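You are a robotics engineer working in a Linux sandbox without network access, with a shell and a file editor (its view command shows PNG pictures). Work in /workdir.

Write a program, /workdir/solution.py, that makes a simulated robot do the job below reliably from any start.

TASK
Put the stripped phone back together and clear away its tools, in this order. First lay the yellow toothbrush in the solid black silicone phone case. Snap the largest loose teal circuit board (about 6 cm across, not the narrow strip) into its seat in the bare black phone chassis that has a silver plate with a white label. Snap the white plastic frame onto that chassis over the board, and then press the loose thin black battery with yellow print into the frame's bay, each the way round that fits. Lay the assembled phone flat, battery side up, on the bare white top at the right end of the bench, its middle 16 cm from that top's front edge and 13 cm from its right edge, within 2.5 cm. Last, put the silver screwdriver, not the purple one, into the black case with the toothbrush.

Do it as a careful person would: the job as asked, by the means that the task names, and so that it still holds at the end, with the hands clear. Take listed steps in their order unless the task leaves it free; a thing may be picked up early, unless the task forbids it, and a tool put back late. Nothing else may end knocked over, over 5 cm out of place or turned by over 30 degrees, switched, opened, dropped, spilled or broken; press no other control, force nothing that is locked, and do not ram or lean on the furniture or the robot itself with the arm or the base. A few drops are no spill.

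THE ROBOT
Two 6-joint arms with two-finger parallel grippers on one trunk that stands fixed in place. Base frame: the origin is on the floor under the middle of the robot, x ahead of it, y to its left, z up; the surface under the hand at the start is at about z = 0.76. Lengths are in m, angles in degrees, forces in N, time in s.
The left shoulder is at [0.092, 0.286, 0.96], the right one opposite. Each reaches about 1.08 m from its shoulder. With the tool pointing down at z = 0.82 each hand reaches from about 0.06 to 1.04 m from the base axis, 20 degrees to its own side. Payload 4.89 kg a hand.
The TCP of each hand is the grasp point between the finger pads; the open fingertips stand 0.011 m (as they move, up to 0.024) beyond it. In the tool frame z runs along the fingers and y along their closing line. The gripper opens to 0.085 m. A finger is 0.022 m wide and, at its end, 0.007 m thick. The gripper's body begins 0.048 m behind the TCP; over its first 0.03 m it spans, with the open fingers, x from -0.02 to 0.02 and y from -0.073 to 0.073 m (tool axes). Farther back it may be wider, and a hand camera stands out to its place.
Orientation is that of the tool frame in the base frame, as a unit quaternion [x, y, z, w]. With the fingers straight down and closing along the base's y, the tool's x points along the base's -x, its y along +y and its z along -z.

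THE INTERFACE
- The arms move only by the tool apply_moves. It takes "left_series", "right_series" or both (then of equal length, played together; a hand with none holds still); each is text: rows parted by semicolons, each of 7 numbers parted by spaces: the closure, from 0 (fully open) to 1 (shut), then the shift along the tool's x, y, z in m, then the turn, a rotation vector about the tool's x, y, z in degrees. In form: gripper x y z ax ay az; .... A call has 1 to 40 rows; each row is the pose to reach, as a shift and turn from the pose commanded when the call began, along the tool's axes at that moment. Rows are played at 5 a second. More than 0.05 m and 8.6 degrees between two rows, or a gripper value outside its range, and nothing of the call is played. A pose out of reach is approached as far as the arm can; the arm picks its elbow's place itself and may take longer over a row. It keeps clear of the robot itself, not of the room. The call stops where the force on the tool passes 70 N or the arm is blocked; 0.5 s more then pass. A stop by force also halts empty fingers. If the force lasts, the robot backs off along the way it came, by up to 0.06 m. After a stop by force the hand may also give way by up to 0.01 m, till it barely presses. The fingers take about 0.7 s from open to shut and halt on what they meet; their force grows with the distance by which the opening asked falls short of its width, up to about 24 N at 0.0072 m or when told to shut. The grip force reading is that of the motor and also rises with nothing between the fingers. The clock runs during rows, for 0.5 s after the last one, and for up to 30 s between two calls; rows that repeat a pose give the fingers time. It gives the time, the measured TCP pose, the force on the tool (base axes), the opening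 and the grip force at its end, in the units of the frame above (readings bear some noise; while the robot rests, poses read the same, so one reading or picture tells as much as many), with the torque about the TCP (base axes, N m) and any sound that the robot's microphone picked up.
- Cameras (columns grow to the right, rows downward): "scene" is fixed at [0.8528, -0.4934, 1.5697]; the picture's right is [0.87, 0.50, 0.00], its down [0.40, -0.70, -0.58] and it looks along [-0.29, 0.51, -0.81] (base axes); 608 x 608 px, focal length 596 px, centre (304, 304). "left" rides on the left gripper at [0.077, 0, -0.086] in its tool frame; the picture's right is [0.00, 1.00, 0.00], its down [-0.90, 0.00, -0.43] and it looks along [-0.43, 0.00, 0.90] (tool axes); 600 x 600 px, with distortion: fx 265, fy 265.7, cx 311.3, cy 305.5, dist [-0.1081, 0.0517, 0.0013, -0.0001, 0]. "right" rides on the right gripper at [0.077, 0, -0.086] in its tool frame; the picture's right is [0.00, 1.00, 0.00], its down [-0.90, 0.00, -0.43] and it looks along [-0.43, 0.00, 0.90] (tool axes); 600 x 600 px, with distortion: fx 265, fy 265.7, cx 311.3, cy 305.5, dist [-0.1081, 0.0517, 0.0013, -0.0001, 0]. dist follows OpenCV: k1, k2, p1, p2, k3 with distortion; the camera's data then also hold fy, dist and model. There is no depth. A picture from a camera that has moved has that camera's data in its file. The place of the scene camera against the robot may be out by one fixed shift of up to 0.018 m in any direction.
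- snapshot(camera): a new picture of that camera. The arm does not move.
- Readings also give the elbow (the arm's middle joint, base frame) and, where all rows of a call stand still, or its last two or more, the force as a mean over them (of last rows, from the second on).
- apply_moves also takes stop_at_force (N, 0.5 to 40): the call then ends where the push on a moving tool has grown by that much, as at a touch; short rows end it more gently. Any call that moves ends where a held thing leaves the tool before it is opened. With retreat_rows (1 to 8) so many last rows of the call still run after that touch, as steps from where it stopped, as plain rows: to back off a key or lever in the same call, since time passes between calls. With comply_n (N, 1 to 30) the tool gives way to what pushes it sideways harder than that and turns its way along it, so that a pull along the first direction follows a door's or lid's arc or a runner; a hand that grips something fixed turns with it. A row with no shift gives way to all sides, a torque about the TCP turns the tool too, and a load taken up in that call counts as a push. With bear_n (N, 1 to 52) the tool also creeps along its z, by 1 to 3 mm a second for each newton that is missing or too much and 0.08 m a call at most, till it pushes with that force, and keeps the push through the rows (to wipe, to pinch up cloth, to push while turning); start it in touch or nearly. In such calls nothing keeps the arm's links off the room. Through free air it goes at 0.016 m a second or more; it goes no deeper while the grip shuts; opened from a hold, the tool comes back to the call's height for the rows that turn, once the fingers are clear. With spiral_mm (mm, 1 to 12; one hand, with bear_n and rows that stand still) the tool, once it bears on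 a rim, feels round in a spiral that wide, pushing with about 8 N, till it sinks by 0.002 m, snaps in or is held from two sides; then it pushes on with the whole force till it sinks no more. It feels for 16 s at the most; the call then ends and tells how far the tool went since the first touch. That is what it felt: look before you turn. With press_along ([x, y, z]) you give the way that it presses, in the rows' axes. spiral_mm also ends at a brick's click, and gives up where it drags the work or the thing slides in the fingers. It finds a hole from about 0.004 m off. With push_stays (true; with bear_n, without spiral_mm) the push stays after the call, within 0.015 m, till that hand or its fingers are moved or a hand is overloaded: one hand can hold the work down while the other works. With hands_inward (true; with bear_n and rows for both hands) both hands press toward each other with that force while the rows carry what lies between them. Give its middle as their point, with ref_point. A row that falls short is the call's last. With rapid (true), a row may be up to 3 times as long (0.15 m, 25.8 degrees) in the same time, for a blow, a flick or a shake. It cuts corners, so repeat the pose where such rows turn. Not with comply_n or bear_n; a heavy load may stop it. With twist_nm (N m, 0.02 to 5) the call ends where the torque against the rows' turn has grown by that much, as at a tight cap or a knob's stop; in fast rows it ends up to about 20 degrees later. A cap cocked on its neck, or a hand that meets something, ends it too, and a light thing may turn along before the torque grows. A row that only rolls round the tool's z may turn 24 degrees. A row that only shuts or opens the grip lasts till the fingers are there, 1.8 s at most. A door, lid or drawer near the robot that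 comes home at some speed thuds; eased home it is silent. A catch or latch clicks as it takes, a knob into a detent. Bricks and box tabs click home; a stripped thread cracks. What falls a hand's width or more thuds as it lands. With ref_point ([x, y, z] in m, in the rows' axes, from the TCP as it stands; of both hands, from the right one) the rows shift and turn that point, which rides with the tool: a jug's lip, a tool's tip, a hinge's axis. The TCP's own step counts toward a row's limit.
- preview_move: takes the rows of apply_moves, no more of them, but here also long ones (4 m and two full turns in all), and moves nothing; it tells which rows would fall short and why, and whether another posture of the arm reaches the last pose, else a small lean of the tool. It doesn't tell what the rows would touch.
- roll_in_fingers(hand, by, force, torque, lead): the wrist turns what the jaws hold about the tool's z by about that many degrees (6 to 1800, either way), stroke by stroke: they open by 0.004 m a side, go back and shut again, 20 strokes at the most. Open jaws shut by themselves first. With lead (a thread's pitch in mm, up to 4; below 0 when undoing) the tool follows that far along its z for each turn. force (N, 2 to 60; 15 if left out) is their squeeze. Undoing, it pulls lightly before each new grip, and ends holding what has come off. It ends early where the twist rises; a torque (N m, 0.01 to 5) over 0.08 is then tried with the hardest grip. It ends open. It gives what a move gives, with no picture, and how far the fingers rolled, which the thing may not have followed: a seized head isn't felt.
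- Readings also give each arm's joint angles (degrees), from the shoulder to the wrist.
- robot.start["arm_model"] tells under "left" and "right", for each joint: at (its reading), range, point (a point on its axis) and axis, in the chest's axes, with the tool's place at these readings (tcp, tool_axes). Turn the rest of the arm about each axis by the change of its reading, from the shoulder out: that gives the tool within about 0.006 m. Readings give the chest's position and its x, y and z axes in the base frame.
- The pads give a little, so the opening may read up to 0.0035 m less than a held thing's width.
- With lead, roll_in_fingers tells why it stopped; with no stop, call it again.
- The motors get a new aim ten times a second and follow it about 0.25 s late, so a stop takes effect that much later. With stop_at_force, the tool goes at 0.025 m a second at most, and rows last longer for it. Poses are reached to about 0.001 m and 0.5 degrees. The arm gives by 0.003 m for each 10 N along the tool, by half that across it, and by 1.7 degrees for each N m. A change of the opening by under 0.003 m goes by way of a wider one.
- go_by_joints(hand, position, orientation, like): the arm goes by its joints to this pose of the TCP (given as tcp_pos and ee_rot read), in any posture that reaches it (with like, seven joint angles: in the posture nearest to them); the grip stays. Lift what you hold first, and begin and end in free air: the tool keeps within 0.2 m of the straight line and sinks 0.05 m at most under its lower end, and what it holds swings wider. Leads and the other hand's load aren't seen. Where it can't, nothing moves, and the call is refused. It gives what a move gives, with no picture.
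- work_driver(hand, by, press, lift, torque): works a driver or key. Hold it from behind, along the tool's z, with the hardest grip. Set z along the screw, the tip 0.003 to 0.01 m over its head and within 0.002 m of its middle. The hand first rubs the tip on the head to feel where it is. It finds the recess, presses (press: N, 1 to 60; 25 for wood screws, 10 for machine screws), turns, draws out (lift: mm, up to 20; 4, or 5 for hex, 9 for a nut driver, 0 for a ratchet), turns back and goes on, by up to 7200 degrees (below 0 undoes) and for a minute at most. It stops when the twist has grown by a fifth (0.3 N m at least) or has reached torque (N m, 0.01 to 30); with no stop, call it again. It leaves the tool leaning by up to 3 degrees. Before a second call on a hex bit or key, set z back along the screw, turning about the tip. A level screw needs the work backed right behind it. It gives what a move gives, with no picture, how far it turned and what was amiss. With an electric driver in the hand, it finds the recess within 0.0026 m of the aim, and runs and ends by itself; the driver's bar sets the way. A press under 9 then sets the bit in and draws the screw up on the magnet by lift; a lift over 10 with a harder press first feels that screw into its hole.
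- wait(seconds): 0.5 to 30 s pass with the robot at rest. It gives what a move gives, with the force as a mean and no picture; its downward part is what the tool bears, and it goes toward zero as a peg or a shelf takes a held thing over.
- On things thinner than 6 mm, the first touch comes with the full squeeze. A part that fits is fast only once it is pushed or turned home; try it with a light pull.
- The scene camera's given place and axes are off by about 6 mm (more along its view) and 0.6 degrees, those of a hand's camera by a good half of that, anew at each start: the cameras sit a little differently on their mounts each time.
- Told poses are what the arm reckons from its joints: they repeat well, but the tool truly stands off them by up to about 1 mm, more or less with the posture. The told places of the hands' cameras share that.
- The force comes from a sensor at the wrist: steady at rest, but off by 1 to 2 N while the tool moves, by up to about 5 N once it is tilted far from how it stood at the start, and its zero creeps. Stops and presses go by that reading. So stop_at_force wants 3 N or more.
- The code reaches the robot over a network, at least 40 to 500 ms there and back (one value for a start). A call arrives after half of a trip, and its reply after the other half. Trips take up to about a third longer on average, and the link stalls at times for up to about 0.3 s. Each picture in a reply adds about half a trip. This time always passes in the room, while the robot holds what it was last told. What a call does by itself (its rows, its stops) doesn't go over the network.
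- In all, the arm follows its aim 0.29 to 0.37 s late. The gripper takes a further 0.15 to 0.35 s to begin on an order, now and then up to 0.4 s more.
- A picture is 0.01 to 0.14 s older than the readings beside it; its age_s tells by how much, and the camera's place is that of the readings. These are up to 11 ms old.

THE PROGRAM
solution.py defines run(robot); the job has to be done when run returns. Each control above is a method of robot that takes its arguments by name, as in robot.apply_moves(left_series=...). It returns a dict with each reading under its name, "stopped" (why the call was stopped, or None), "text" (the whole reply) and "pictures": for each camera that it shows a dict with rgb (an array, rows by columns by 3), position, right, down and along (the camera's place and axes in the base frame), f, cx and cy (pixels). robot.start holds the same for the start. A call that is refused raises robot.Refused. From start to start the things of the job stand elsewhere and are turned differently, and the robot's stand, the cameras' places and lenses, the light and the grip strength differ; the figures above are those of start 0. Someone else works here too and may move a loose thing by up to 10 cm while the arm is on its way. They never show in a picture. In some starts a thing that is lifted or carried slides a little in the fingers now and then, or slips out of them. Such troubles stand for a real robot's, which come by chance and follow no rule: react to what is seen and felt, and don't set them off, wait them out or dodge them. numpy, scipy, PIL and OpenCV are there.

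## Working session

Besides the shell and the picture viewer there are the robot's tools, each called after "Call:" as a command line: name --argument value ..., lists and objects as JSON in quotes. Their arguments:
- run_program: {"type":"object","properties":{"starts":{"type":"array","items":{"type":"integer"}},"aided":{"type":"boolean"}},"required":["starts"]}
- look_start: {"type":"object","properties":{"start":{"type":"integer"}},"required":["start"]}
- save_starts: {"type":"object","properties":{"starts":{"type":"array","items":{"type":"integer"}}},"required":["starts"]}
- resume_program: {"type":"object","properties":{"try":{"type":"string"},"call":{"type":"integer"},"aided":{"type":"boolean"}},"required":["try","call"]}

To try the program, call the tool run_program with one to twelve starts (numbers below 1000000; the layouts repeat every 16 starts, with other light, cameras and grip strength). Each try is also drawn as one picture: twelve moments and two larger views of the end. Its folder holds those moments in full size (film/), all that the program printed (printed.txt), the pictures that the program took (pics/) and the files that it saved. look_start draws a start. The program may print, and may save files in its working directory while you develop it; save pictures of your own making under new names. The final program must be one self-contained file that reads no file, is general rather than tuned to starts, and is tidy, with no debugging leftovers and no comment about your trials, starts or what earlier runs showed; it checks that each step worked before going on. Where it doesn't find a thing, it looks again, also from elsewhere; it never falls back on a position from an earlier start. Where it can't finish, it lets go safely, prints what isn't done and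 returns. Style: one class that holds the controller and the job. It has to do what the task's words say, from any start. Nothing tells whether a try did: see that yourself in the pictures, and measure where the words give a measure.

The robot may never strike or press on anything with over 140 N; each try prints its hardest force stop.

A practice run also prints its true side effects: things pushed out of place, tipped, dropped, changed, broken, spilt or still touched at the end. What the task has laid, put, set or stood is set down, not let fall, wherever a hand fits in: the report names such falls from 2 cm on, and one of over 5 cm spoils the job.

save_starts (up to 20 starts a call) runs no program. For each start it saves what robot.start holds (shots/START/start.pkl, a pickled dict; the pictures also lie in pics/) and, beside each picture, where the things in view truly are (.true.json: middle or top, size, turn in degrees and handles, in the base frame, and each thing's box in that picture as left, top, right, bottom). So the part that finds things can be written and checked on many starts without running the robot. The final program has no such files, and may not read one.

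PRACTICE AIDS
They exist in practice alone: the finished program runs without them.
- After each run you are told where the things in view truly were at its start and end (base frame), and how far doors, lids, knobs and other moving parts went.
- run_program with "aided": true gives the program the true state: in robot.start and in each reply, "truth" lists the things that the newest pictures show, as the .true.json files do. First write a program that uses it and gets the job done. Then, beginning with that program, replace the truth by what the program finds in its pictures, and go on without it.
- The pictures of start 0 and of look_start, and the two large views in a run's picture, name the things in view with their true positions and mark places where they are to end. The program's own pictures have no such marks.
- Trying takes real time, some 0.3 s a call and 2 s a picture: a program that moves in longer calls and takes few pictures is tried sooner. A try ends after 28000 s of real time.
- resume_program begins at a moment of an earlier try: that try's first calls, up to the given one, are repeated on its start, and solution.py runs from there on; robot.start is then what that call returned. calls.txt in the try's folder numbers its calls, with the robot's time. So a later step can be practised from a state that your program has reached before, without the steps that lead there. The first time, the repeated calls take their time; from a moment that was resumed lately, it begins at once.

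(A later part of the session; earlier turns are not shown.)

Call:
run_program --starts '[1009,2000,2001,2002,2003,2004,2005,2006,2007,2008,2009,2010]'

```text
start 1009: the program ran to its end; ended at 527 s after 216 calls; force stops 0; side effects: none; picture: runs/024_start1009/film.png
truly, at the start (base frame, m): toothbrush middle [0.466, 0.069, 0.768], turned 30.0 degrees; black silicone case top [0.757, -0.086, 0.764], turned 140.0 degrees; phone chassis middle [0.75, 0.165, 0.763], turned -91.0 degrees; white side top top [0.66, -0.235, 0.76], turned -90.0 degrees; silver screwdriver middle [0.697, -0.044, 0.765], turned -63.0 degrees; white phone frame middle [0.6, 0.24, 0.764], turned -90.0 degrees; large phone battery middle [0.682, 0.421, 0.783], turned -94.0 degrees; opened smartphone middle [0.693, 0.418, 0.782], turned -94.0 degrees; phone battery middle [0.79, 0.24, 0.762], turned -90.0 degrees; white tablet middle [0.69, 0.425, 0.773], turned -95.0 degrees; black tablet middle [0.703, 0.415, 0.764], turned -93.0 degrees; main circuit board middle [0.641, 0.081, 0.761], turned -91.0 degrees; spray button middle [0.809, -0.247, 0.963], slid to -0.0 (shut 0.0, open 0.005); white spray head middle [0.809, -0.247, 0.857], turned -90.0 degrees; small charging plug middle [0.677, -0.084, 0.763], turned 123.0 degrees; charging port board middle [0.709, 0.033, 0.761], turned -112.0 degrees
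truly, at the end (base frame, m): toothbrush middle [0.753, -0.112, 0.775], turned 50.0 degrees; black silicone case top [0.758, -0.086, 0.763], turned 140.0 degrees; phone chassis middle [0.667, -0.24, 0.763], turned -90.0 degrees; white side top top [0.66, -0.235, 0.76], turned -90.0 degrees; silver screwdriver middle [0.744, -0.083, 0.768], turned -47.0 degrees; large phone battery middle [0.682, 0.421, 0.783], turned -94.0 degrees; white tablet middle [0.69, 0.425, 0.773], turned -95.0 degrees; opened smartphone middle [0.693, 0.418, 0.782], turned -94.0 degrees; steel screw tray middle [0.575, 0.67, 0.766], turned -86.0 degrees; black tablet middle [0.703, 0.415, 0.764], turned -93.0 degrees; purple screwdriver middle [0.445, 0.776, 0.765], turned -86.0 degrees; purple screwdriver swivel cap middle [0.497, 0.783, 0.767], turned to 0.1 degrees (shut 0.0, open 360.0); phone battery middle [0.646, -0.238, 0.766], turned -91.0 degrees; white phone frame middle [0.667, -0.24, 0.765], turned -90.0 degrees
truly, parts that move: spray button slides from 0 (shut) to 5 (open) mm: -0 at the start, -0 to -0 on the way, -0 at the end; silver screwdriver swivel cap turns from 0 (shut) to 360 (open) degrees: -0 at the start, -0 to 1.9 on the way, -0 at the end; phone star key slides from 0 (shut) to 1 (open) mm: -0 at the start, -0 to -0 on the way, -0 at the end; phone seven key slides from 0 (shut) to 1 (open) mm: -0 at the start, -0 to -0 on the way, -0 at the end; phone four key slides from 0 (shut) to 1 (open) mm: -0 at the start, -0 to -0 on the way, -0 at the end; phone one key slides from 0 (shut) to 1 (open) mm: -0 at the start, -0 to -0 on the way, -0 at the end; side power key slides from 0 (shut) to 0 (open) mm: -0 at the start, -0 to -0 on the way, -0 at the end; home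 key flex turns from 0 (shut) to 80 (open) degrees: 0 at the start, 0 to 0 on the way, 0 at the end
Done: find the bench
Done: lay the toothbrush in the case
Done: snap the board into the chassis
Done: snap the frame onto the chassis
Done: press the battery into its bay
Done: lay the phone on the white top
Done: put the screwdriver in the case
Done: see that all has stayed in place

start 2000: the program ran to its end; ended at 468 s after 212 calls; force stops 0; side effects: none; picture: runs/024_start2000/film.png
truly, at the start (base frame, m): toothbrush middle [0.577, 0.11, 0.768], turned 57.0 degrees; black silicone case top [0.757, -0.036, 0.764], turned 140.0 degrees; phone chassis middle [0.763, 0.16, 0.763], turned -91.0 degrees; white side top top [0.66, -0.185, 0.76], turned -90.0 degrees; silver screwdriver middle [0.697, 0.006, 0.765], turned -63.0 degrees; spray button middle [0.809, -0.197, 0.963], slid to -0.0 (shut 0.0, open 0.005); white spray head middle [0.809, -0.197, 0.857], turned -90.0 degrees; large phone battery middle [0.682, 0.471, 0.783], turned -94.0 degrees; white phone frame middle [0.6, 0.29, 0.764], turned -90.0 degrees; opened smartphone middle [0.693, 0.468, 0.782], turned -94.0 degrees; white tablet middle [0.69, 0.475, 0.773], turned -95.0 degrees; clear spray bottle middle [0.809, -0.197, 0.85], turned -90.0 degrees; black tablet middle [0.703, 0.465, 0.764], turned -93.0 degrees; phone battery middle [0.79, 0.29, 0.762], turned -90.0 degrees; main circuit board middle [0.641, 0.131, 0.761], turned -91.0 degrees; phone star key middle [0.846, -0.126, 0.772], slid to -0.0 (shut 0.0, open 0.001)
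truly, at the end (base frame, m): toothbrush middle [0.755, -0.063, 0.775], turned 49.0 degrees; black silicone case top [0.761, -0.036, 0.764], turned 138.0 degrees; phone chassis middle [0.667, -0.187, 0.763], turned -90.0 degrees; white side top top [0.66, -0.185, 0.76], turned -90.0 degrees; silver screwdriver middle [0.747, -0.034, 0.769], turned -42.0 degrees; large phone battery middle [0.682, 0.471, 0.783], turned -94.0 degrees; opened smartphone middle [0.693, 0.468, 0.782], turned -94.0 degrees; white tablet middle [0.69, 0.475, 0.773], turned -95.0 degrees; black tablet middle [0.703, 0.465, 0.764], turned -93.0 degrees
truly, parts that move: spray button slides from 0 (shut) to 5 (open) mm: -0 at the start, -0 to -0 on the way, -0 at the end; phone star key slides from 0 (shut) to 1 (open) mm: -0 at the start, -0 to -0 on the way, -0 at the end; phone zero key slides from 0 (shut) to 1 (open) mm: -0 at the start, -0 to -0 on the way, -0 at the end; phone hash key slides from 0 (shut) to 1 (open) mm: -0 at the start, -0 to -0 on the way, -0 at the end; silver screwdriver swivel cap turns from 0 (shut) to 360 (open) degrees: -0 at the start, -41.7 to 0.8 on the way, -41.7 at the end; home key flex turns from 0 (shut) to 80 (open) degrees: 0 at the start, 0 to 0 on the way, 0 at the end; home key flex turns from 0 (shut) to 80 (open) degrees: 0 at the start, 0 to 0 on the way, 0 at the end; phone seven key slides from 0 (shut) to 1 (open) mm: -0 at the start, -0 to -0 on the way, -0 at the end
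Done: find the bench
Done: lay the toothbrush in the case
Done: snap the board into the chassis
Done: snap the frame onto the chassis
Done: press the battery into its bay
Done: lay the phone on the white top
Done: put the screwdriver in the case
Done: see that all has stayed in place

start 2001: the program ran to its end; ended at 432 s after 214 calls; force stops 0; side effects: none; picture: runs/024_start2001/film.png
truly, at the start (base frame, m): toothbrush middle [0.466, 0.069, 0.768], turned 30.0 degrees; black silicone case top [0.757, -0.086, 0.764], turned 140.0 degrees; phone chassis middle [0.75, 0.165, 0.763], turned -91.0 degrees; white side top top [0.66, -0.235, 0.76], turned -90.0 degrees; silver screwdriver middle [0.697, -0.044, 0.765], turned -63.0 degrees; spray button middle [0.809, -0.247, 0.963], slid to -0.0 (shut 0.0, open 0.005); white spray head middle [0.809, -0.247, 0.857], turned -90.0 degrees; clear spray bottle middle [0.809, -0.247, 0.85], turned -90.0 degrees; small charging plug middle [0.677, -0.084, 0.763], turned 123.0 degrees; phone star key middle [0.846, -0.176, 0.772], slid to -0.0 (shut 0.0, open 0.001); white phone frame middle [0.6, 0.24, 0.764], turned -90.0 degrees; black silicone case middle [0.757, -0.086, 0.768], turned 140.0 degrees; phone zero key middle [0.857, -0.186, 0.772], slid to -0.0 (shut 0.0, open 0.001); phone seven key middle [0.852, -0.169, 0.772], slid to -0.0 (shut 0.0, open 0.001); phone eight key middle [0.863, -0.179, 0.772], slid to -0.0 (shut 0.0, open 0.001); phone hash key middle [0.868, -0.195, 0.772], slid to -0.0 (shut 0.0, open 0.001)
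truly, at the end (base frame, m): toothbrush middle [0.756, -0.112, 0.775], turned 48.0 degrees; black silicone case top [0.761, -0.087, 0.764], turned 138.0 degrees; phone chassis middle [0.668, -0.238, 0.763], turned -90.0 degrees; white side top top [0.66, -0.235, 0.76], turned -90.0 degrees; silver screwdriver middle [0.75, -0.085, 0.769], turned -38.0 degrees; large phone battery middle [0.682, 0.421, 0.783], turned -94.0 degrees; white tablet middle [0.69, 0.425, 0.773], turned -95.0 degrees; opened smartphone middle [0.693, 0.418, 0.782], turned -94.0 degrees; black tablet middle [0.703, 0.415, 0.764], turned -93.0 degrees; phone battery middle [0.646, -0.236, 0.766], turned -90.0 degrees; white phone frame middle [0.668, -0.238, 0.765], turned -90.0 degrees
truly, parts that move: spray button slides from 0 (shut) to 5 (open) mm: -0 at the start, -0 to -0 on the way, -0 at the end; phone star key slides from 0 (shut) to 1 (open) mm: -0 at the start, -0 to -0 on the way, -0 at the end; phone zero key slides from 0 (shut) to 1 (open) mm: -0 at the start, -0 to -0 on the way, -0 at the end; phone seven key slides from 0 (shut) to 1 (open) mm: -0 at the start, -0 to -0 on the way, -0 at the end; phone eight key slides from 0 (shut) to 1 (open) mm: -0 at the start, -0 to -0 on the way, -0 at the end; phone hash key slides from 0 (shut) to 1 (open) mm: -0 at the start, -0 to -0 on the way, -0 at the end; phone four key slides from 0 (shut) to 1 (open) mm: -0 at the start, -0 to -0 on the way, -0 at the end; silver screwdriver swivel cap turns from 0 (shut) to 360 (open) degrees: -0 at the start, -64.8 to 0.4 on the way, -64.8 at the end
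Done: find the bench
Done: lay the toothbrush in the case
Done: snap the board into the chassis
Done: snap the frame onto the chassis
Done: press the battery into its bay
Done: lay the phone on the white top
Done: put the screwdriver in the case
Done: see that all has stayed in place

start 2002: the program ran to its end; ended at 432 s after 229 calls; force stops 0; side effects: none; picture: runs/024_start2002/film.png
truly, at the start (base frame, m): toothbrush middle [0.521, 0.047, 0.768], turned -135.0 degrees; black silicone case top [0.807, -0.086, 0.764], turned 140.0 degrees; phone chassis middle [0.797, 0.149, 0.763], turned -91.0 degrees; white side top top [0.71, -0.235, 0.76], turned -90.0 degrees; silver screwdriver middle [0.747, -0.044, 0.765], turned -63.0 degrees; white spray head middle [0.859, -0.247, 0.857], turned -90.0 degrees; clear spray bottle middle [0.859, -0.247, 0.85], turned -90.0 degrees; small charging plug middle [0.727, -0.084, 0.763], turned 123.0 degrees; black silicone case middle [0.807, -0.086, 0.768], turned 140.0 degrees; phone star key middle [0.896, -0.176, 0.772], slid to -0.0 (shut 0.0, open 0.001); white phone frame middle [0.65, 0.24, 0.764], turned -90.0 degrees; phone zero key middle [0.907, -0.186, 0.772], slid to -0.0 (shut 0.0, open 0.001); phone seven key middle [0.902, -0.169, 0.772], slid to -0.0 (shut 0.0, open 0.001); phone eight key middle [0.913, -0.179, 0.772], slid to -0.0 (shut 0.0, open 0.001); large phone battery middle [0.732, 0.421, 0.783], turned -94.0 degrees; phone hash key middle [0.918, -0.195, 0.772], slid to -0.0 (shut 0.0, open 0.001)
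truly, at the end (base frame, m): toothbrush middle [0.833, -0.077, 0.776], turned -130.0 degrees; black silicone case top [0.808, -0.085, 0.764], turned 140.0 degrees; phone chassis middle [0.717, -0.239, 0.763], turned -90.0 degrees; white side top top [0.71, -0.235, 0.76], turned -90.0 degrees; silver screwdriver middle [0.794, -0.081, 0.769], turned -46.0 degrees; large phone battery middle [0.732, 0.421, 0.783], turned -94.0 degrees; white tablet middle [0.74, 0.425, 0.773], turned -95.0 degrees; opened smartphone middle [0.743, 0.418, 0.782], turned -94.0 degrees; black tablet middle [0.753, 0.415, 0.764], turned -93.0 degrees
truly, parts that move: phone star key slides from 0 (shut) to 1 (open) mm: -0 at the start, -0 to -0 on the way, -0 at the end; phone zero key slides from 0 (shut) to 1 (open) mm: -0 at the start, -0 to -0 on the way, -0 at the end; phone seven key slides from 0 (shut) to 1 (open) mm: -0 at the start, -0 to -0 on the way, -0 at the end; phone eight key slides from 0 (shut) to 1 (open) mm: -0 at the start, -0 to -0 on the way, -0 at the end; phone hash key slides from 0 (shut) to 1 (open) mm: -0 at the start, -0 to -0 on the way, -0 at the end; phone four key slides from 0 (shut) to 1 (open) mm: -0 at the start, -0 to -0 on the way, -0 at the end; phone five key slides from 0 (shut) to 1 (open) mm: -0 at the start, -0 to -0 on the way, -0 at the end; silver screwdriver swivel cap turns from 0 (shut) to 360 (open) degrees: -0 at the start, -0.8 to 1.5 on the way, -0.8 at the end
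Done: find the bench
Done: lay the toothbrush in the case
Done: snap the board into the chassis
Done: snap the frame onto the chassis
Done: press the battery into its bay
Done: lay the phone on the white top
Done: put the screwdriver in the case
Done: see that all has stayed in place

start 2003: the program ran to its end; ended at 504 s after 229 calls; force stops 0; side effects: none; picture: runs/024_start2003/film.png
truly, at the start (base frame, m): toothbrush middle [0.636, 0.092, 0.768], turned -144.0 degrees; black silicone case top [0.857, -0.086, 0.764], turned 141.0 degrees; phone chassis middle [0.848, 0.137, 0.763], turned -91.0 degrees; white side top top [0.76, -0.235, 0.76], turned -90.0 degrees; silver screwdriver middle [0.797, -0.044, 0.765], turned -63.0 degrees; large phone battery middle [0.782, 0.421, 0.783], turned -93.0 degrees; opened smartphone middle [0.793, 0.419, 0.782], turned -93.0 degrees; white tablet middle [0.789, 0.426, 0.773], turned -95.0 degrees; white phone frame middle [0.7, 0.24, 0.764], turned -90.0 degrees; black tablet middle [0.802, 0.416, 0.764], turned -93.0 degrees; phone battery middle [0.89, 0.24, 0.762], turned -90.0 degrees; main circuit board middle [0.741, 0.082, 0.761], turned -91.0 degrees; spray button middle [0.909, -0.247, 0.963], slid to -0.0 (shut 0.0, open 0.005); small charging plug middle [0.777, -0.084, 0.763], turned 123.0 degrees; white spray head middle [0.909, -0.247, 0.857], turned -90.0 degrees; sensor flex strip middle [0.975, 0.224, 0.762], turned -66.0 degrees
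truly, at the end (base frame, m): toothbrush middle [0.883, -0.078, 0.776], turned -129.0 degrees; black silicone case top [0.859, -0.086, 0.763], turned 139.0 degrees; phone chassis middle [0.767, -0.238, 0.763], turned -90.0 degrees; white side top top [0.76, -0.235, 0.76], turned -90.0 degrees; silver screwdriver middle [0.844, -0.082, 0.768], turned -46.0 degrees; steel screw tray middle [0.675, 0.67, 0.766], turned -86.0 degrees; large phone battery middle [0.782, 0.421, 0.783], turned -93.0 degrees; white tablet middle [0.789, 0.426, 0.773], turned -95.0 degrees; opened smartphone middle [0.793, 0.419, 0.782], turned -93.0 degrees; purple screwdriver middle [0.544, 0.776, 0.765], turned -86.0 degrees; black tablet middle [0.802, 0.416, 0.764], turned -93.0 degrees; purple screwdriver swivel cap middle [0.597, 0.783, 0.767], turned to 0.1 degrees (shut 0.0, open 360.0)
truly, parts that move: spray button slides from 0 (shut) to 5 (open) mm: -0 at the start, -0 to -0 on the way, -0 at the end; purple screwdriver swivel cap turns from 0 (shut) to 360 (open) degrees: 0.1 at the start, 0.1 to 0.1 on the way, 0.1 at the end; silver screwdriver swivel cap turns from 0 (shut) to 360 (open) degrees: -0 at the start, -2.2 to 7.1 on the way, -2.2 at the end; phone star key slides from 0 (shut) to 1 (open) mm: -0 at the start, -0 to -0 on the way, -0 at the end; phone seven key slides from 0 (shut) to 1 (open) mm: -0 at the start, -0 to -0 on the way, -0 at the end; phone four key slides from 0 (shut) to 1 (open) mm: -0 at the start, -0 to -0 on the way, -0 at the end; phone one key slides from 0 (shut) to 1 (open) mm: -0 at the start, -0 to -0 on the way, -0 at the end; home key flex turns from 0 (shut) to 80 (open) degrees: 0 at the start, 0 to 0 on the way, 0 at the end
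Done: find the bench
Done: lay the toothbrush in the case
Done: snap the board into the chassis
Done: snap the frame onto the chassis
Done: press the battery into its bay
Done: lay the phone on the white top
Done: put the screwdriver in the case
Done: see that all has stayed in place

start 2004: the program ran to its end; ended at 456 s after 230 calls; force stops 0; side effects: none; picture: runs/024_start2004/film.png
truly, at the start (base frame, m): toothbrush middle [0.556, -0.055, 0.768], turned -17.0 degrees; black silicone case top [0.807, -0.086, 0.764], turned 140.0 degrees; phone chassis middle [0.813, 0.11, 0.763], turned -91.0 degrees; white side top top [0.71, -0.235, 0.76], turned -90.0 degrees; silver screwdriver middle [0.747, -0.044, 0.765], turned -63.0 degrees; white phone frame middle [0.65, 0.24, 0.764], turned -90.0 degrees; spray button middle [0.859, -0.247, 0.963], slid to -0.0 (shut 0.0, open 0.005); large phone battery middle [0.732, 0.421, 0.783], turned -94.0 degrees; white spray head middle [0.859, -0.247, 0.857], turned -90.0 degrees; opened smartphone middle [0.743, 0.418, 0.782], turned -94.0 degrees; white tablet middle [0.74, 0.425, 0.773], turned -95.0 degrees; black tablet middle [0.753, 0.415, 0.764], turned -93.0 degrees; main circuit board middle [0.691, 0.081, 0.761], turned -91.0 degrees; phone battery middle [0.84, 0.24, 0.762], turned -90.0 degrees; clear spray bottle middle [0.859, -0.247, 0.85], turned -90.0 degrees; small charging plug middle [0.727, -0.084, 0.763], turned 123.0 degrees
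truly, at the end (base frame, m): toothbrush middle [0.804, -0.112, 0.775], turned 50.0 degrees; black silicone case top [0.808, -0.086, 0.764], turned 140.0 degrees; phone chassis middle [0.718, -0.239, 0.763], turned -90.0 degrees; white side top top [0.71, -0.235, 0.76], turned -90.0 degrees; silver screwdriver middle [0.794, -0.082, 0.769], turned -47.0 degrees; large phone battery middle [0.732, 0.421, 0.783], turned -94.0 degrees; white tablet middle [0.74, 0.425, 0.773], turned -95.0 degrees; opened smartphone middle [0.743, 0.418, 0.782], turned -94.0 degrees; black tablet middle [0.753, 0.415, 0.764], turned -93.0 degrees
truly, parts that move: spray button slides from 0 (shut) to 5 (open) mm: -0 at the start, -0 to -0 on the way, -0 at the end; silver screwdriver swivel cap turns from 0 (shut) to 360 (open) degrees: -0 at the start, -0 to 3.2 on the way, 0.1 at the end; home key flex turns from 0 (shut) to 80 (open) degrees: 0 at the start, 0 to 0 on the way, 0 at the end; home key flex turns from 0 (shut) to 80 (open) degrees: 0 at the start, 0 to 0 on the way, 0 at the end; phone star key slides from 0 (shut) to 1 (open) mm: -0 at the start, -0 to -0 on the way, -0 at the end; phone seven key slides from 0 (shut) to 1 (open) mm: -0 at the start, -0 to -0 on the way, -0 at the end; side power key slides from 0 (shut) to 0 (open) mm: -0 at the start, -0 to -0 on the way, -0 at the end; phone call key slides from 0 (shut) to 1 (open) mm: -0 at the start, -0 to -0 on the way, -0 at the end
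Done: find the bench
Done: lay the toothbrush in the case
Done: snap the board into the chassis
Done: snap the frame onto the chassis
Done: press the battery into its bay
Done: lay the phone on the white top
Done: put the screwdriver in the case
Done: see that all has stayed in place

start 2005: the program ran to its end; ended at 486 s after 224 calls; force stops 0; side effects: none; picture: runs/024_start2005/film.png
truly, at the start (base frame, m): toothbrush middle [0.579, -0.024, 0.768], turned 19.0 degrees; black silicone case top [0.807, -0.086, 0.764], turned 141.0 degrees; phone chassis middle [0.793, 0.119, 0.763], turned -91.0 degrees; white side top top [0.71, -0.235, 0.76], turned -90.0 degrees; silver screwdriver middle [0.747, -0.044, 0.765], turned -63.0 degrees; large phone battery middle [0.732, 0.421, 0.783], turned -93.0 degrees; opened smartphone middle [0.743, 0.419, 0.782], turned -93.0 degrees; white tablet middle [0.739, 0.426, 0.773], turned -95.0 degrees; black tablet middle [0.752, 0.416, 0.764], turned -93.0 degrees; white phone frame middle [0.65, 0.24, 0.764], turned -90.0 degrees; phone battery middle [0.84, 0.24, 0.762], turned -90.0 degrees; spray button middle [0.859, -0.247, 0.963], slid to -0.0 (shut 0.0, open 0.005); white spray head middle [0.859, -0.247, 0.857], turned -90.0 degrees; small charging plug middle [0.727, -0.084, 0.763], turned 123.0 degrees; main circuit board middle [0.691, 0.082, 0.761], turned -91.0 degrees; steel screw tray middle [0.625, 0.67, 0.766], turned -86.0 degrees
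truly, at the end (base frame, m): toothbrush middle [0.804, -0.114, 0.775], turned 50.0 degrees; black silicone case top [0.807, -0.086, 0.764], turned 140.0 degrees; phone chassis middle [0.717, -0.239, 0.763], turned -90.0 degrees; white side top top [0.71, -0.235, 0.76], turned -90.0 degrees; silver screwdriver middle [0.793, -0.083, 0.768], turned -47.0 degrees; large phone battery middle [0.732, 0.421, 0.783], turned -93.0 degrees; steel screw tray middle [0.625, 0.67, 0.766], turned -86.0 degrees; white tablet middle [0.739, 0.426, 0.773], turned -95.0 degrees; opened smartphone middle [0.743, 0.419, 0.782], turned -93.0 degrees; black tablet middle [0.752, 0.416, 0.764], turned -93.0 degrees; purple screwdriver middle [0.494, 0.776, 0.765], turned -86.0 degrees; purple screwdriver swivel cap middle [0.547, 0.783, 0.767], turned to 0.1 degrees (shut 0.0, open 360.0)
truly, parts that move: spray button slides from 0 (shut) to 5 (open) mm: -0 at the start, -0 to -0 on the way, -0 at the end; silver screwdriver swivel cap turns from 0 (shut) to 360 (open) degrees: -0 at the start, -2.9 to -0 on the way, -0.1 at the end; phone star key slides from 0 (shut) to 1 (open) mm: -0 at the start, -0 to -0 on the way, -0 at the end; phone seven key slides from 0 (shut) to 1 (open) mm: -0 at the start, -0 to -0 on the way, -0 at the end; phone four key slides from 0 (shut) to 1 (open) mm: -0 at the start, -0 to -0 on the way, -0 at the end; phone one key slides from 0 (shut) to 1 (open) mm: -0 at the start, -0 to -0 on the way, -0 at the end; side power key slides from 0 (shut) to 0 (open) mm: -0 at the start, -0 to -0 on the way, -0 at the end; home key flex turns from 0 (shut) to 80 (open) degrees: 0 at the start, 0 to 0 on the way, 0 at the end
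Done: find the bench
Done: lay the toothbrush in the case
Done: snap the board into the chassis
The frame was lost.
Done: snap the frame onto the chassis
Done: press the battery into its bay
Done: lay the phone on the white top
Done: put the screwdriver in the case
Done: see that all has stayed in place

start 2006: the program ran to its end; ended at 447 s after 227 calls; force stops 0; side effects: none; picture: runs/024_start2006/film.png
truly, at the start (base frame, m): toothbrush middle [0.656, 0.022, 0.768], turned -91.0 degrees; black silicone case top [0.857, -0.036, 0.764], turned 140.0 degrees; phone chassis middle [0.79, 0.203, 0.763], turned -91.0 degrees; white side top top [0.76, -0.185, 0.76], turned -90.0 degrees; silver screwdriver middle [0.797, 0.006, 0.765], turned -63.0 degrees; white phone frame middle [0.7, 0.29, 0.764], turned -90.0 degrees; large phone battery middle [0.782, 0.471, 0.783], turned -94.0 degrees; opened smartphone middle [0.793, 0.468, 0.782], turned -94.0 degrees; white tablet middle [0.79, 0.475, 0.773], turned -95.0 degrees; main circuit board middle [0.741, 0.131, 0.761], turned -91.0 degrees; black tablet middle [0.803, 0.465, 0.764], turned -93.0 degrees; small charging plug middle [0.777, -0.034, 0.763], turned 123.0 degrees; spray button middle [0.909, -0.197, 0.963], slid to -0.0 (shut 0.0, open 0.005); phone battery middle [0.89, 0.29, 0.762], turned -90.0 degrees; white spray head middle [0.909, -0.197, 0.857], turned -90.0 degrees; charging port board middle [0.809, 0.083, 0.761], turned -112.0 degrees
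truly, at the end (base frame, m): toothbrush middle [0.884, -0.029, 0.776], turned -131.0 degrees; black silicone case top [0.859, -0.035, 0.764], turned 139.0 degrees; phone chassis middle [0.77, -0.19, 0.763], turned -90.0 degrees; white side top top [0.76, -0.185, 0.76], turned -90.0 degrees; silver screwdriver middle [0.844, -0.032, 0.769], turned -49.0 degrees; large phone battery middle [0.782, 0.471, 0.783], turned -94.0 degrees; white tablet middle [0.79, 0.475, 0.773], turned -95.0 degrees; opened smartphone middle [0.793, 0.468, 0.782], turned -94.0 degrees; black tablet middle [0.803, 0.465, 0.764], turned -93.0 degrees
truly, parts that move: spray button slides from 0 (shut) to 5 (open) mm: -0 at the start, -0 to -0 on the way, -0 at the end; silver screwdriver swivel cap turns from 0 (shut) to 360 (open) degrees: -0 at the start, -1.3 to -0 on the way, -0.5 at the end; home key flex turns from 0 (shut) to 80 (open) degrees: 0 at the start, 0 to 0 on the way, 0 at the end; phone star key slides from 0 (shut) to 1 (open) mm: -0 at the start, -0 to -0 on the way, -0 at the end; phone seven key slides from 0 (shut) to 1 (open) mm: -0 at the start, -0 to -0 on the way, -0 at the end; home key flex turns from 0 (shut) to 80 (open) degrees: 0 at the start, 0 to 0 on the way, 0 at the end; side power key slides from 0 (shut) to 0 (open) mm: -0 at the start, -0 to -0 on the way, -0 at the end; phone four key slides from 0 (shut) to 1 (open) mm: -0 at the start, -0 to -0 on the way, -0 at the end
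Done: find the bench
Done: lay the toothbrush in the case
Done: snap the board into the chassis
Done: snap the frame onto the chassis
Done: press the battery into its bay
Done: lay the phone on the white top
Done: put the screwdriver in the case
Done: see that all has stayed in place

start 2007: the program ran to its end; ended at 458 s after 235 calls; force stops 0; side effects: none; picture: runs/024_start2007/film.png
truly, at the start (base frame, m): toothbrush middle [0.635, 0.188, 0.768], turned 167.0 degrees; black silicone case top [0.857, -0.036, 0.764], turned 140.0 degrees; phone chassis middle [0.848, 0.182, 0.763], turned -91.0 degrees; white side top top [0.76, -0.185, 0.76], turned -90.0 degrees; silver screwdriver middle [0.797, 0.006, 0.765], turned -63.0 degrees; white phone frame middle [0.7, 0.29, 0.764], turned -90.0 degrees; main circuit board middle [0.741, 0.131, 0.761], turned -91.0 degrees; spray button middle [0.909, -0.197, 0.963], slid to -0.0 (shut 0.0, open 0.005); white spray head middle [0.909, -0.197, 0.857], turned -90.0 degrees; large phone battery middle [0.782, 0.471, 0.783], turned -94.0 degrees; opened smartphone middle [0.793, 0.468, 0.782], turned -94.0 degrees; white tablet middle [0.79, 0.475, 0.773], turned -95.0 degrees; black tablet middle [0.803, 0.465, 0.764], turned -93.0 degrees; small charging plug middle [0.777, -0.034, 0.763], turned 123.0 degrees; charging port board middle [0.809, 0.083, 0.761], turned -112.0 degrees; phone battery middle [0.89, 0.29, 0.762], turned -90.0 degrees
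truly, at the end (base frame, m): toothbrush middle [0.882, -0.026, 0.777], turned -126.0 degrees; black silicone case top [0.858, -0.035, 0.764], turned 143.0 degrees; phone chassis middle [0.767, -0.189, 0.763], turned -90.0 degrees; white side top top [0.76, -0.185, 0.76], turned -90.0 degrees; silver screwdriver middle [0.843, -0.029, 0.769], turned -47.0 degrees
truly, parts that move: spray button slides from 0 (shut) to 5 (open) mm: -0 at the start, -0 to -0 on the way, -0 at the end; silver screwdriver swivel cap turns from 0 (shut) to 360 (open) degrees: -0 at the start, -0.1 to 4.2 on the way, 0 at the end; home key flex turns from 0 (shut) to 80 (open) degrees: 0 at the start, 0 to 0 on the way, 0 at the end; phone star key slides from 0 (shut) to 1 (open) mm: -0 at the start, -0 to -0 on the way, -0 at the end; phone seven key slides from 0 (shut) to 1 (open) mm: -0 at the start, -0 to -0 on the way, -0 at the end; phone four key slides from 0 (shut) to 1 (open) mm: -0 at the start, -0 to -0 on the way, -0 at the end; home key flex turns from 0 (shut) to 80 (open) degrees: 0 at the start, 0 to 0 on the way, 0 at the end; side power key slides from 0 (shut) to 0 (open) mm: -0 at the start, -0 to -0 on the way, -0 at the end
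Done: find the bench
Done: lay the toothbrush in the case
Done: snap the board into the chassis
Done: snap the frame onto the chassis
Done: press the battery into its bay
Done: lay the phone on the white top
Done: put the screwdriver in the case
Done: see that all has stayed in place

start 2008: the program ran to its end; ended at 621 s after 275 calls; force stops 0; side effects: none; picture: runs/024_start2008/film.png
truly, at the start (base frame, m): toothbrush middle [0.593, 0.029, 0.768], turned -133.0 degrees; black silicone case top [0.857, -0.086, 0.764], turned 141.0 degrees; phone chassis middle [0.862, 0.11, 0.763], turned -90.0 degrees; white side top top [0.76, -0.235, 0.76], turned -90.0 degrees; silver screwdriver middle [0.797, -0.044, 0.765], turned -63.0 degrees; white phone frame middle [0.7, 0.24, 0.764], turned -90.0 degrees; spray button middle [0.909, -0.247, 0.963], slid to -0.0 (shut 0.0, open 0.005); main circuit board middle [0.741, 0.082, 0.761], turned -91.0 degrees; white spray head middle [0.909, -0.247, 0.857], turned -90.0 degrees; small charging plug middle [0.777, -0.084, 0.763], turned 123.0 degrees; large phone battery middle [0.782, 0.421, 0.783], turned -93.0 degrees; opened smartphone middle [0.793, 0.419, 0.782], turned -93.0 degrees; white tablet middle [0.789, 0.426, 0.773], turned -95.0 degrees
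truly, at the end (base frame, m): toothbrush middle [0.882, -0.077, 0.776], turned -130.0 degrees; black silicone case top [0.857, -0.085, 0.764], turned 140.0 degrees; phone chassis middle [0.768, -0.238, 0.763], turned -89.0 degrees; white side top top [0.76, -0.235, 0.76], turned -90.0 degrees; silver screwdriver middle [0.843, -0.08, 0.769], turned -49.0 degrees; steel screw tray middle [0.675, 0.67, 0.766], turned -86.0 degrees; large phone battery middle [0.782, 0.421, 0.783], turned -93.0 degrees; white tablet middle [0.789, 0.426, 0.773], turned -95.0 degrees; opened smartphone middle [0.793, 0.419, 0.782], turned -93.0 degrees; purple screwdriver middle [0.544, 0.776, 0.765], turned -86.0 degrees; black tablet middle [0.802, 0.416, 0.764], turned -93.0 degrees; purple screwdriver swivel cap middle [0.597, 0.783, 0.767], turned to 0.1 degrees (shut 0.0, open 360.0)
truly, parts that move: spray button slides from 0 (shut) to 5 (open) mm: -0 at the start, -0 to -0 on the way, -0 at the end; purple screwdriver swivel cap turns from 0 (shut) to 360 (open) degrees: 0.1 at the start, 0.1 to 0.1 on the way, 0.1 at the end; silver screwdriver swivel cap turns from 0 (shut) to 360 (open) degrees: -0 at the start, -0 to 1.6 on the way, 0 at the end; phone star key slides from 0 (shut) to 1 (open) mm: -0 at the start, -0 to -0 on the way, -0 at the end; phone seven key slides from 0 (shut) to 1 (open) mm: -0 at the start, -0 to -0 on the way, -0 at the end; phone four key slides from 0 (shut) to 1 (open) mm: -0 at the start, -0 to -0 on the way, -0 at the end; phone one key slides from 0 (shut) to 1 (open) mm: -0 at the start, -0 to -0 on the way, -0 at the end; side power key slides from 0 (shut) to 0 (open) mm: -0 at the start, -0 to -0 on the way, -0 at the end
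Done: find the bench
Done: lay the toothbrush in the case
The board was lost.
Done: snap the board into the chassis
The frame was lost.
The frame was put back.
Done: snap the frame onto the chassis
Done: press the battery into its bay
Done: lay the phone on the white top
Done: put the screwdriver in the case
Done: see that all has stayed in place

start 2009: the program ran to its end; ended at 544 s after 268 calls; force stops 0; side effects: none; picture: runs/024_start2009/film.png
truly, at the start (base frame, m): toothbrush middle [0.584, -0.005, 0.768], turned 9.0 degrees; black silicone case top [0.857, -0.086, 0.764], turned 140.0 degrees; phone chassis middle [0.624, 0.134, 0.763], turned -91.0 degrees; white side top top [0.76, -0.235, 0.76], turned -90.0 degrees; silver screwdriver middle [0.797, -0.044, 0.765], turned -63.0 degrees; white phone frame middle [0.7, 0.24, 0.764], turned -90.0 degrees; large phone battery middle [0.782, 0.421, 0.783], turned -94.0 degrees; opened smartphone middle [0.793, 0.418, 0.782], turned -94.0 degrees; white tablet middle [0.79, 0.425, 0.773], turned -95.0 degrees; black tablet middle [0.803, 0.415, 0.764], turned -93.0 degrees; phone battery middle [0.89, 0.24, 0.762], turned -90.0 degrees; main circuit board middle [0.741, 0.081, 0.761], turned -91.0 degrees; spray button middle [0.909, -0.247, 0.963], slid to -0.0 (shut 0.0, open 0.005); small charging plug middle [0.777, -0.084, 0.763], turned 123.0 degrees; white spray head middle [0.909, -0.247, 0.857], turned -90.0 degrees; steel screw tray middle [0.675, 0.67, 0.766], turned -86.0 degrees
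truly, at the end (base frame, m): toothbrush middle [0.854, -0.112, 0.775], turned 50.0 degrees; black silicone case top [0.858, -0.086, 0.764], turned 140.0 degrees; phone chassis middle [0.768, -0.239, 0.763], turned -90.0 degrees; white side top top [0.76, -0.235, 0.76], turned -90.0 degrees; silver screwdriver middle [0.843, -0.082, 0.769], turned -48.0 degrees; steel screw tray middle [0.675, 0.67, 0.766], turned -86.0 degrees; large phone battery middle [0.782, 0.421, 0.783], turned -94.0 degrees; white tablet middle [0.79, 0.425, 0.773], turned -95.0 degrees; opened smartphone middle [0.793, 0.418, 0.782], turned -94.0 degrees; purple screwdriver middle [0.545, 0.776, 0.765], turned -86.0 degrees; black tablet middle [0.803, 0.415, 0.764], turned -93.0 degrees; purple screwdriver swivel cap middle [0.597, 0.783, 0.767], turned to 0.1 degrees (shut 0.0, open 360.0)
truly, parts that move: spray button slides from 0 (shut) to 5 (open) mm: -0 at the start, -0 to -0 on the way, -0 at the end; purple screwdriver swivel cap turns from 0 (shut) to 360 (open) degrees: 0.1 at the start, 0.1 to 0.1 on the way, 0.1 at the end; silver screwdriver swivel cap turns from 0 (shut) to 360 (open) degrees: -0 at the start, -0 to 8 on the way, 0 at the end; phone star key slides from 0 (shut) to 1 (open) mm: -0 at the start, -0 to -0 on the way, -0 at the end; phone seven key slides from 0 (shut) to 1 (open) mm: -0 at the start, -0 to -0 on the way, -0 at the end; phone four key slides from 0 (shut) to 1 (open) mm: -0 at the start, -0 to -0 on the way, -0 at the end; side power key slides from 0 (shut) to 0 (open) mm: -0 at the start, -0 to -0 on the way, -0 at the end; phone call key slides from 0 (shut) to 1 (open) mm: -0 at the start, -0 to -0 on the way, -0 at the end
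Done: find the bench
Done: lay the toothbrush in the case
Done: snap the board into the chassis
Done: snap the frame onto the chassis
The battery was lost.
The battery was lost.
The battery was put back.
Done: press the battery into its bay
Done: lay the phone on the white top
Done: put the screwdriver in the case
Done: see that all has stayed in place

start 2010: the program ran to its end; ended at 424 s after 215 calls; force stops 0; side effects: none; picture: runs/024_start2010/film.png
truly, at the start (base frame, m): toothbrush middle [0.578, 0.121, 0.768], turned -109.0 degrees; black silicone case top [0.857, -0.136, 0.764], turned 140.0 degrees; phone chassis middle [0.778, 0.104, 0.763], turned -91.0 degrees; white side top top [0.76, -0.285, 0.76], turned -90.0 degrees; silver screwdriver middle [0.797, -0.094, 0.765], turned -63.0 degrees; white phone frame middle [0.7, 0.19, 0.764], turned -90.0 degrees; large phone battery middle [0.782, 0.371, 0.783], turned -94.0 degrees; opened smartphone middle [0.793, 0.368, 0.782], turned -94.0 degrees; white tablet middle [0.79, 0.375, 0.773], turned -95.0 degrees; black tablet middle [0.803, 0.365, 0.764], turned -93.0 degrees; spray button middle [0.909, -0.297, 0.963], slid to -0.0 (shut 0.0, open 0.005); white spray head middle [0.909, -0.297, 0.857], turned -90.0 degrees; small charging plug middle [0.777, -0.134, 0.763], turned 123.0 degrees; phone battery middle [0.89, 0.19, 0.762], turned -90.0 degrees; clear spray bottle middle [0.909, -0.297, 0.85], turned -90.0 degrees; main circuit board middle [0.741, 0.031, 0.761], turned -91.0 degrees
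truly, at the end (base frame, m): toothbrush middle [0.892, -0.137, 0.773], turned -130.0 degrees; black silicone case top [0.854, -0.133, 0.764], turned 141.0 degrees; phone chassis middle [0.769, -0.288, 0.763], turned -90.0 degrees; white side top top [0.76, -0.285, 0.76], turned -90.0 degrees; silver screwdriver middle [0.839, -0.128, 0.769], turned 150.0 degrees; steel screw tray middle [0.675, 0.62, 0.766], turned -86.0 degrees; purple screwdriver middle [0.545, 0.726, 0.765], turned -86.0 degrees; purple screwdriver swivel cap middle [0.597, 0.733, 0.767], turned to 0.1 degrees (shut 0.0, open 360.0); large phone battery middle [0.782, 0.371, 0.783], turned -94.0 degrees; white tablet middle [0.79, 0.375, 0.773], turned -95.0 degrees; opened smartphone middle [0.793, 0.368, 0.782], turned -94.0 degrees; black tablet middle [0.803, 0.365, 0.764], turned -93.0 degrees
truly, parts that move: spray button slides from 0 (shut) to 5 (open) mm: -0 at the start, -0 to -0 on the way, -0 at the end; purple screwdriver swivel cap turns from 0 (shut) to 360 (open) degrees: 0.1 at the start, 0.1 to 0.1 on the way, 0.1 at the end; silver screwdriver swivel cap turns from 0 (shut) to 360 (open) degrees: -0 at the start, -0 to 5.3 on the way, 0 at the end; phone star key slides from 0 (shut) to 1 (open) mm: -0 at the start, -0 to -0 on the way, -0 at the end; phone seven key slides from 0 (shut) to 1 (open) mm: -0 at the start, -0 to -0 on the way, -0 at the end; phone four key slides from 0 (shut) to 1 (open) mm: -0 at the start, -0 to -0 on the way, -0 at the end; side power key slides from 0 (shut) to 0 (open) mm: -0 at the start, -0 to -0 on the way, -0 at the end; home key flex turns from 0 (shut) to 80 (open) degrees: 0 at the start, 0 to 0 on the way, 0 at the end
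Done: find the bench
Done: lay the toothbrush in the case
Done: snap the board into the chassis
Done: snap the frame onto the chassis
Done: press the battery into its bay
Done: lay the phone on the white top
Done: put the screwdriver in the case
Done: see that all has stayed in place
```

```bash
cd /workdir; cp solution.py dev/final_024.py; rm -rf dev/src_024; cp -r src dev/src_024; cat dev/ends.py; python3 dev/ends.py runs/024_start*; ls runs/024_start2010 runs/024_start2010/film; ls runs/024_start2010/pics | tail -5
```

```text
"""ends.py runs/NNN_start* : the last two pictures of each run (tools in the case, phone at its place)"""
import sys, glob, os, numpy as np, cv2
tiles=[]
for r in sys.argv[1:]:
    P=sorted(p for p in glob.glob(r+'/pics/*.png') if 'scene' not in p); row=[]
    for p in (P[-2],P[-1]):
        im=cv2.imread(p)[20:440,165:455]; im=(255*(im/255.)**0.8).astype(np.uint8)
        row.append(cv2.putText(im,os.path.basename(r)[4:]+' '+os.path.basename(p)[:-4],(4,14),0,0.5,(0,0,255),1))
    tiles.append(np.hstack(row))
while len(tiles)%3: tiles.append(tiles[0]*0)
cv2.imwrite('/workdir/dev/a.png',np.vstack([np.hstack(tiles[i:i+3]) for i in range(0,len(tiles),3)]))
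runs/024_start2010:
calls.txt
film
film.png
pics
printed.txt
solution.py

runs/024_start2010/film:
00_0s.png
01_27s.png
02_48s.png
03_71s.png
04_92s.png
05_124s.png
06_153s.png
07_196s.png
08_236s.png
09_300s.png
10_355s.png
11_424s.png
246_right.png
248_right.json
248_right.png
250_right.json
250_right.png
```

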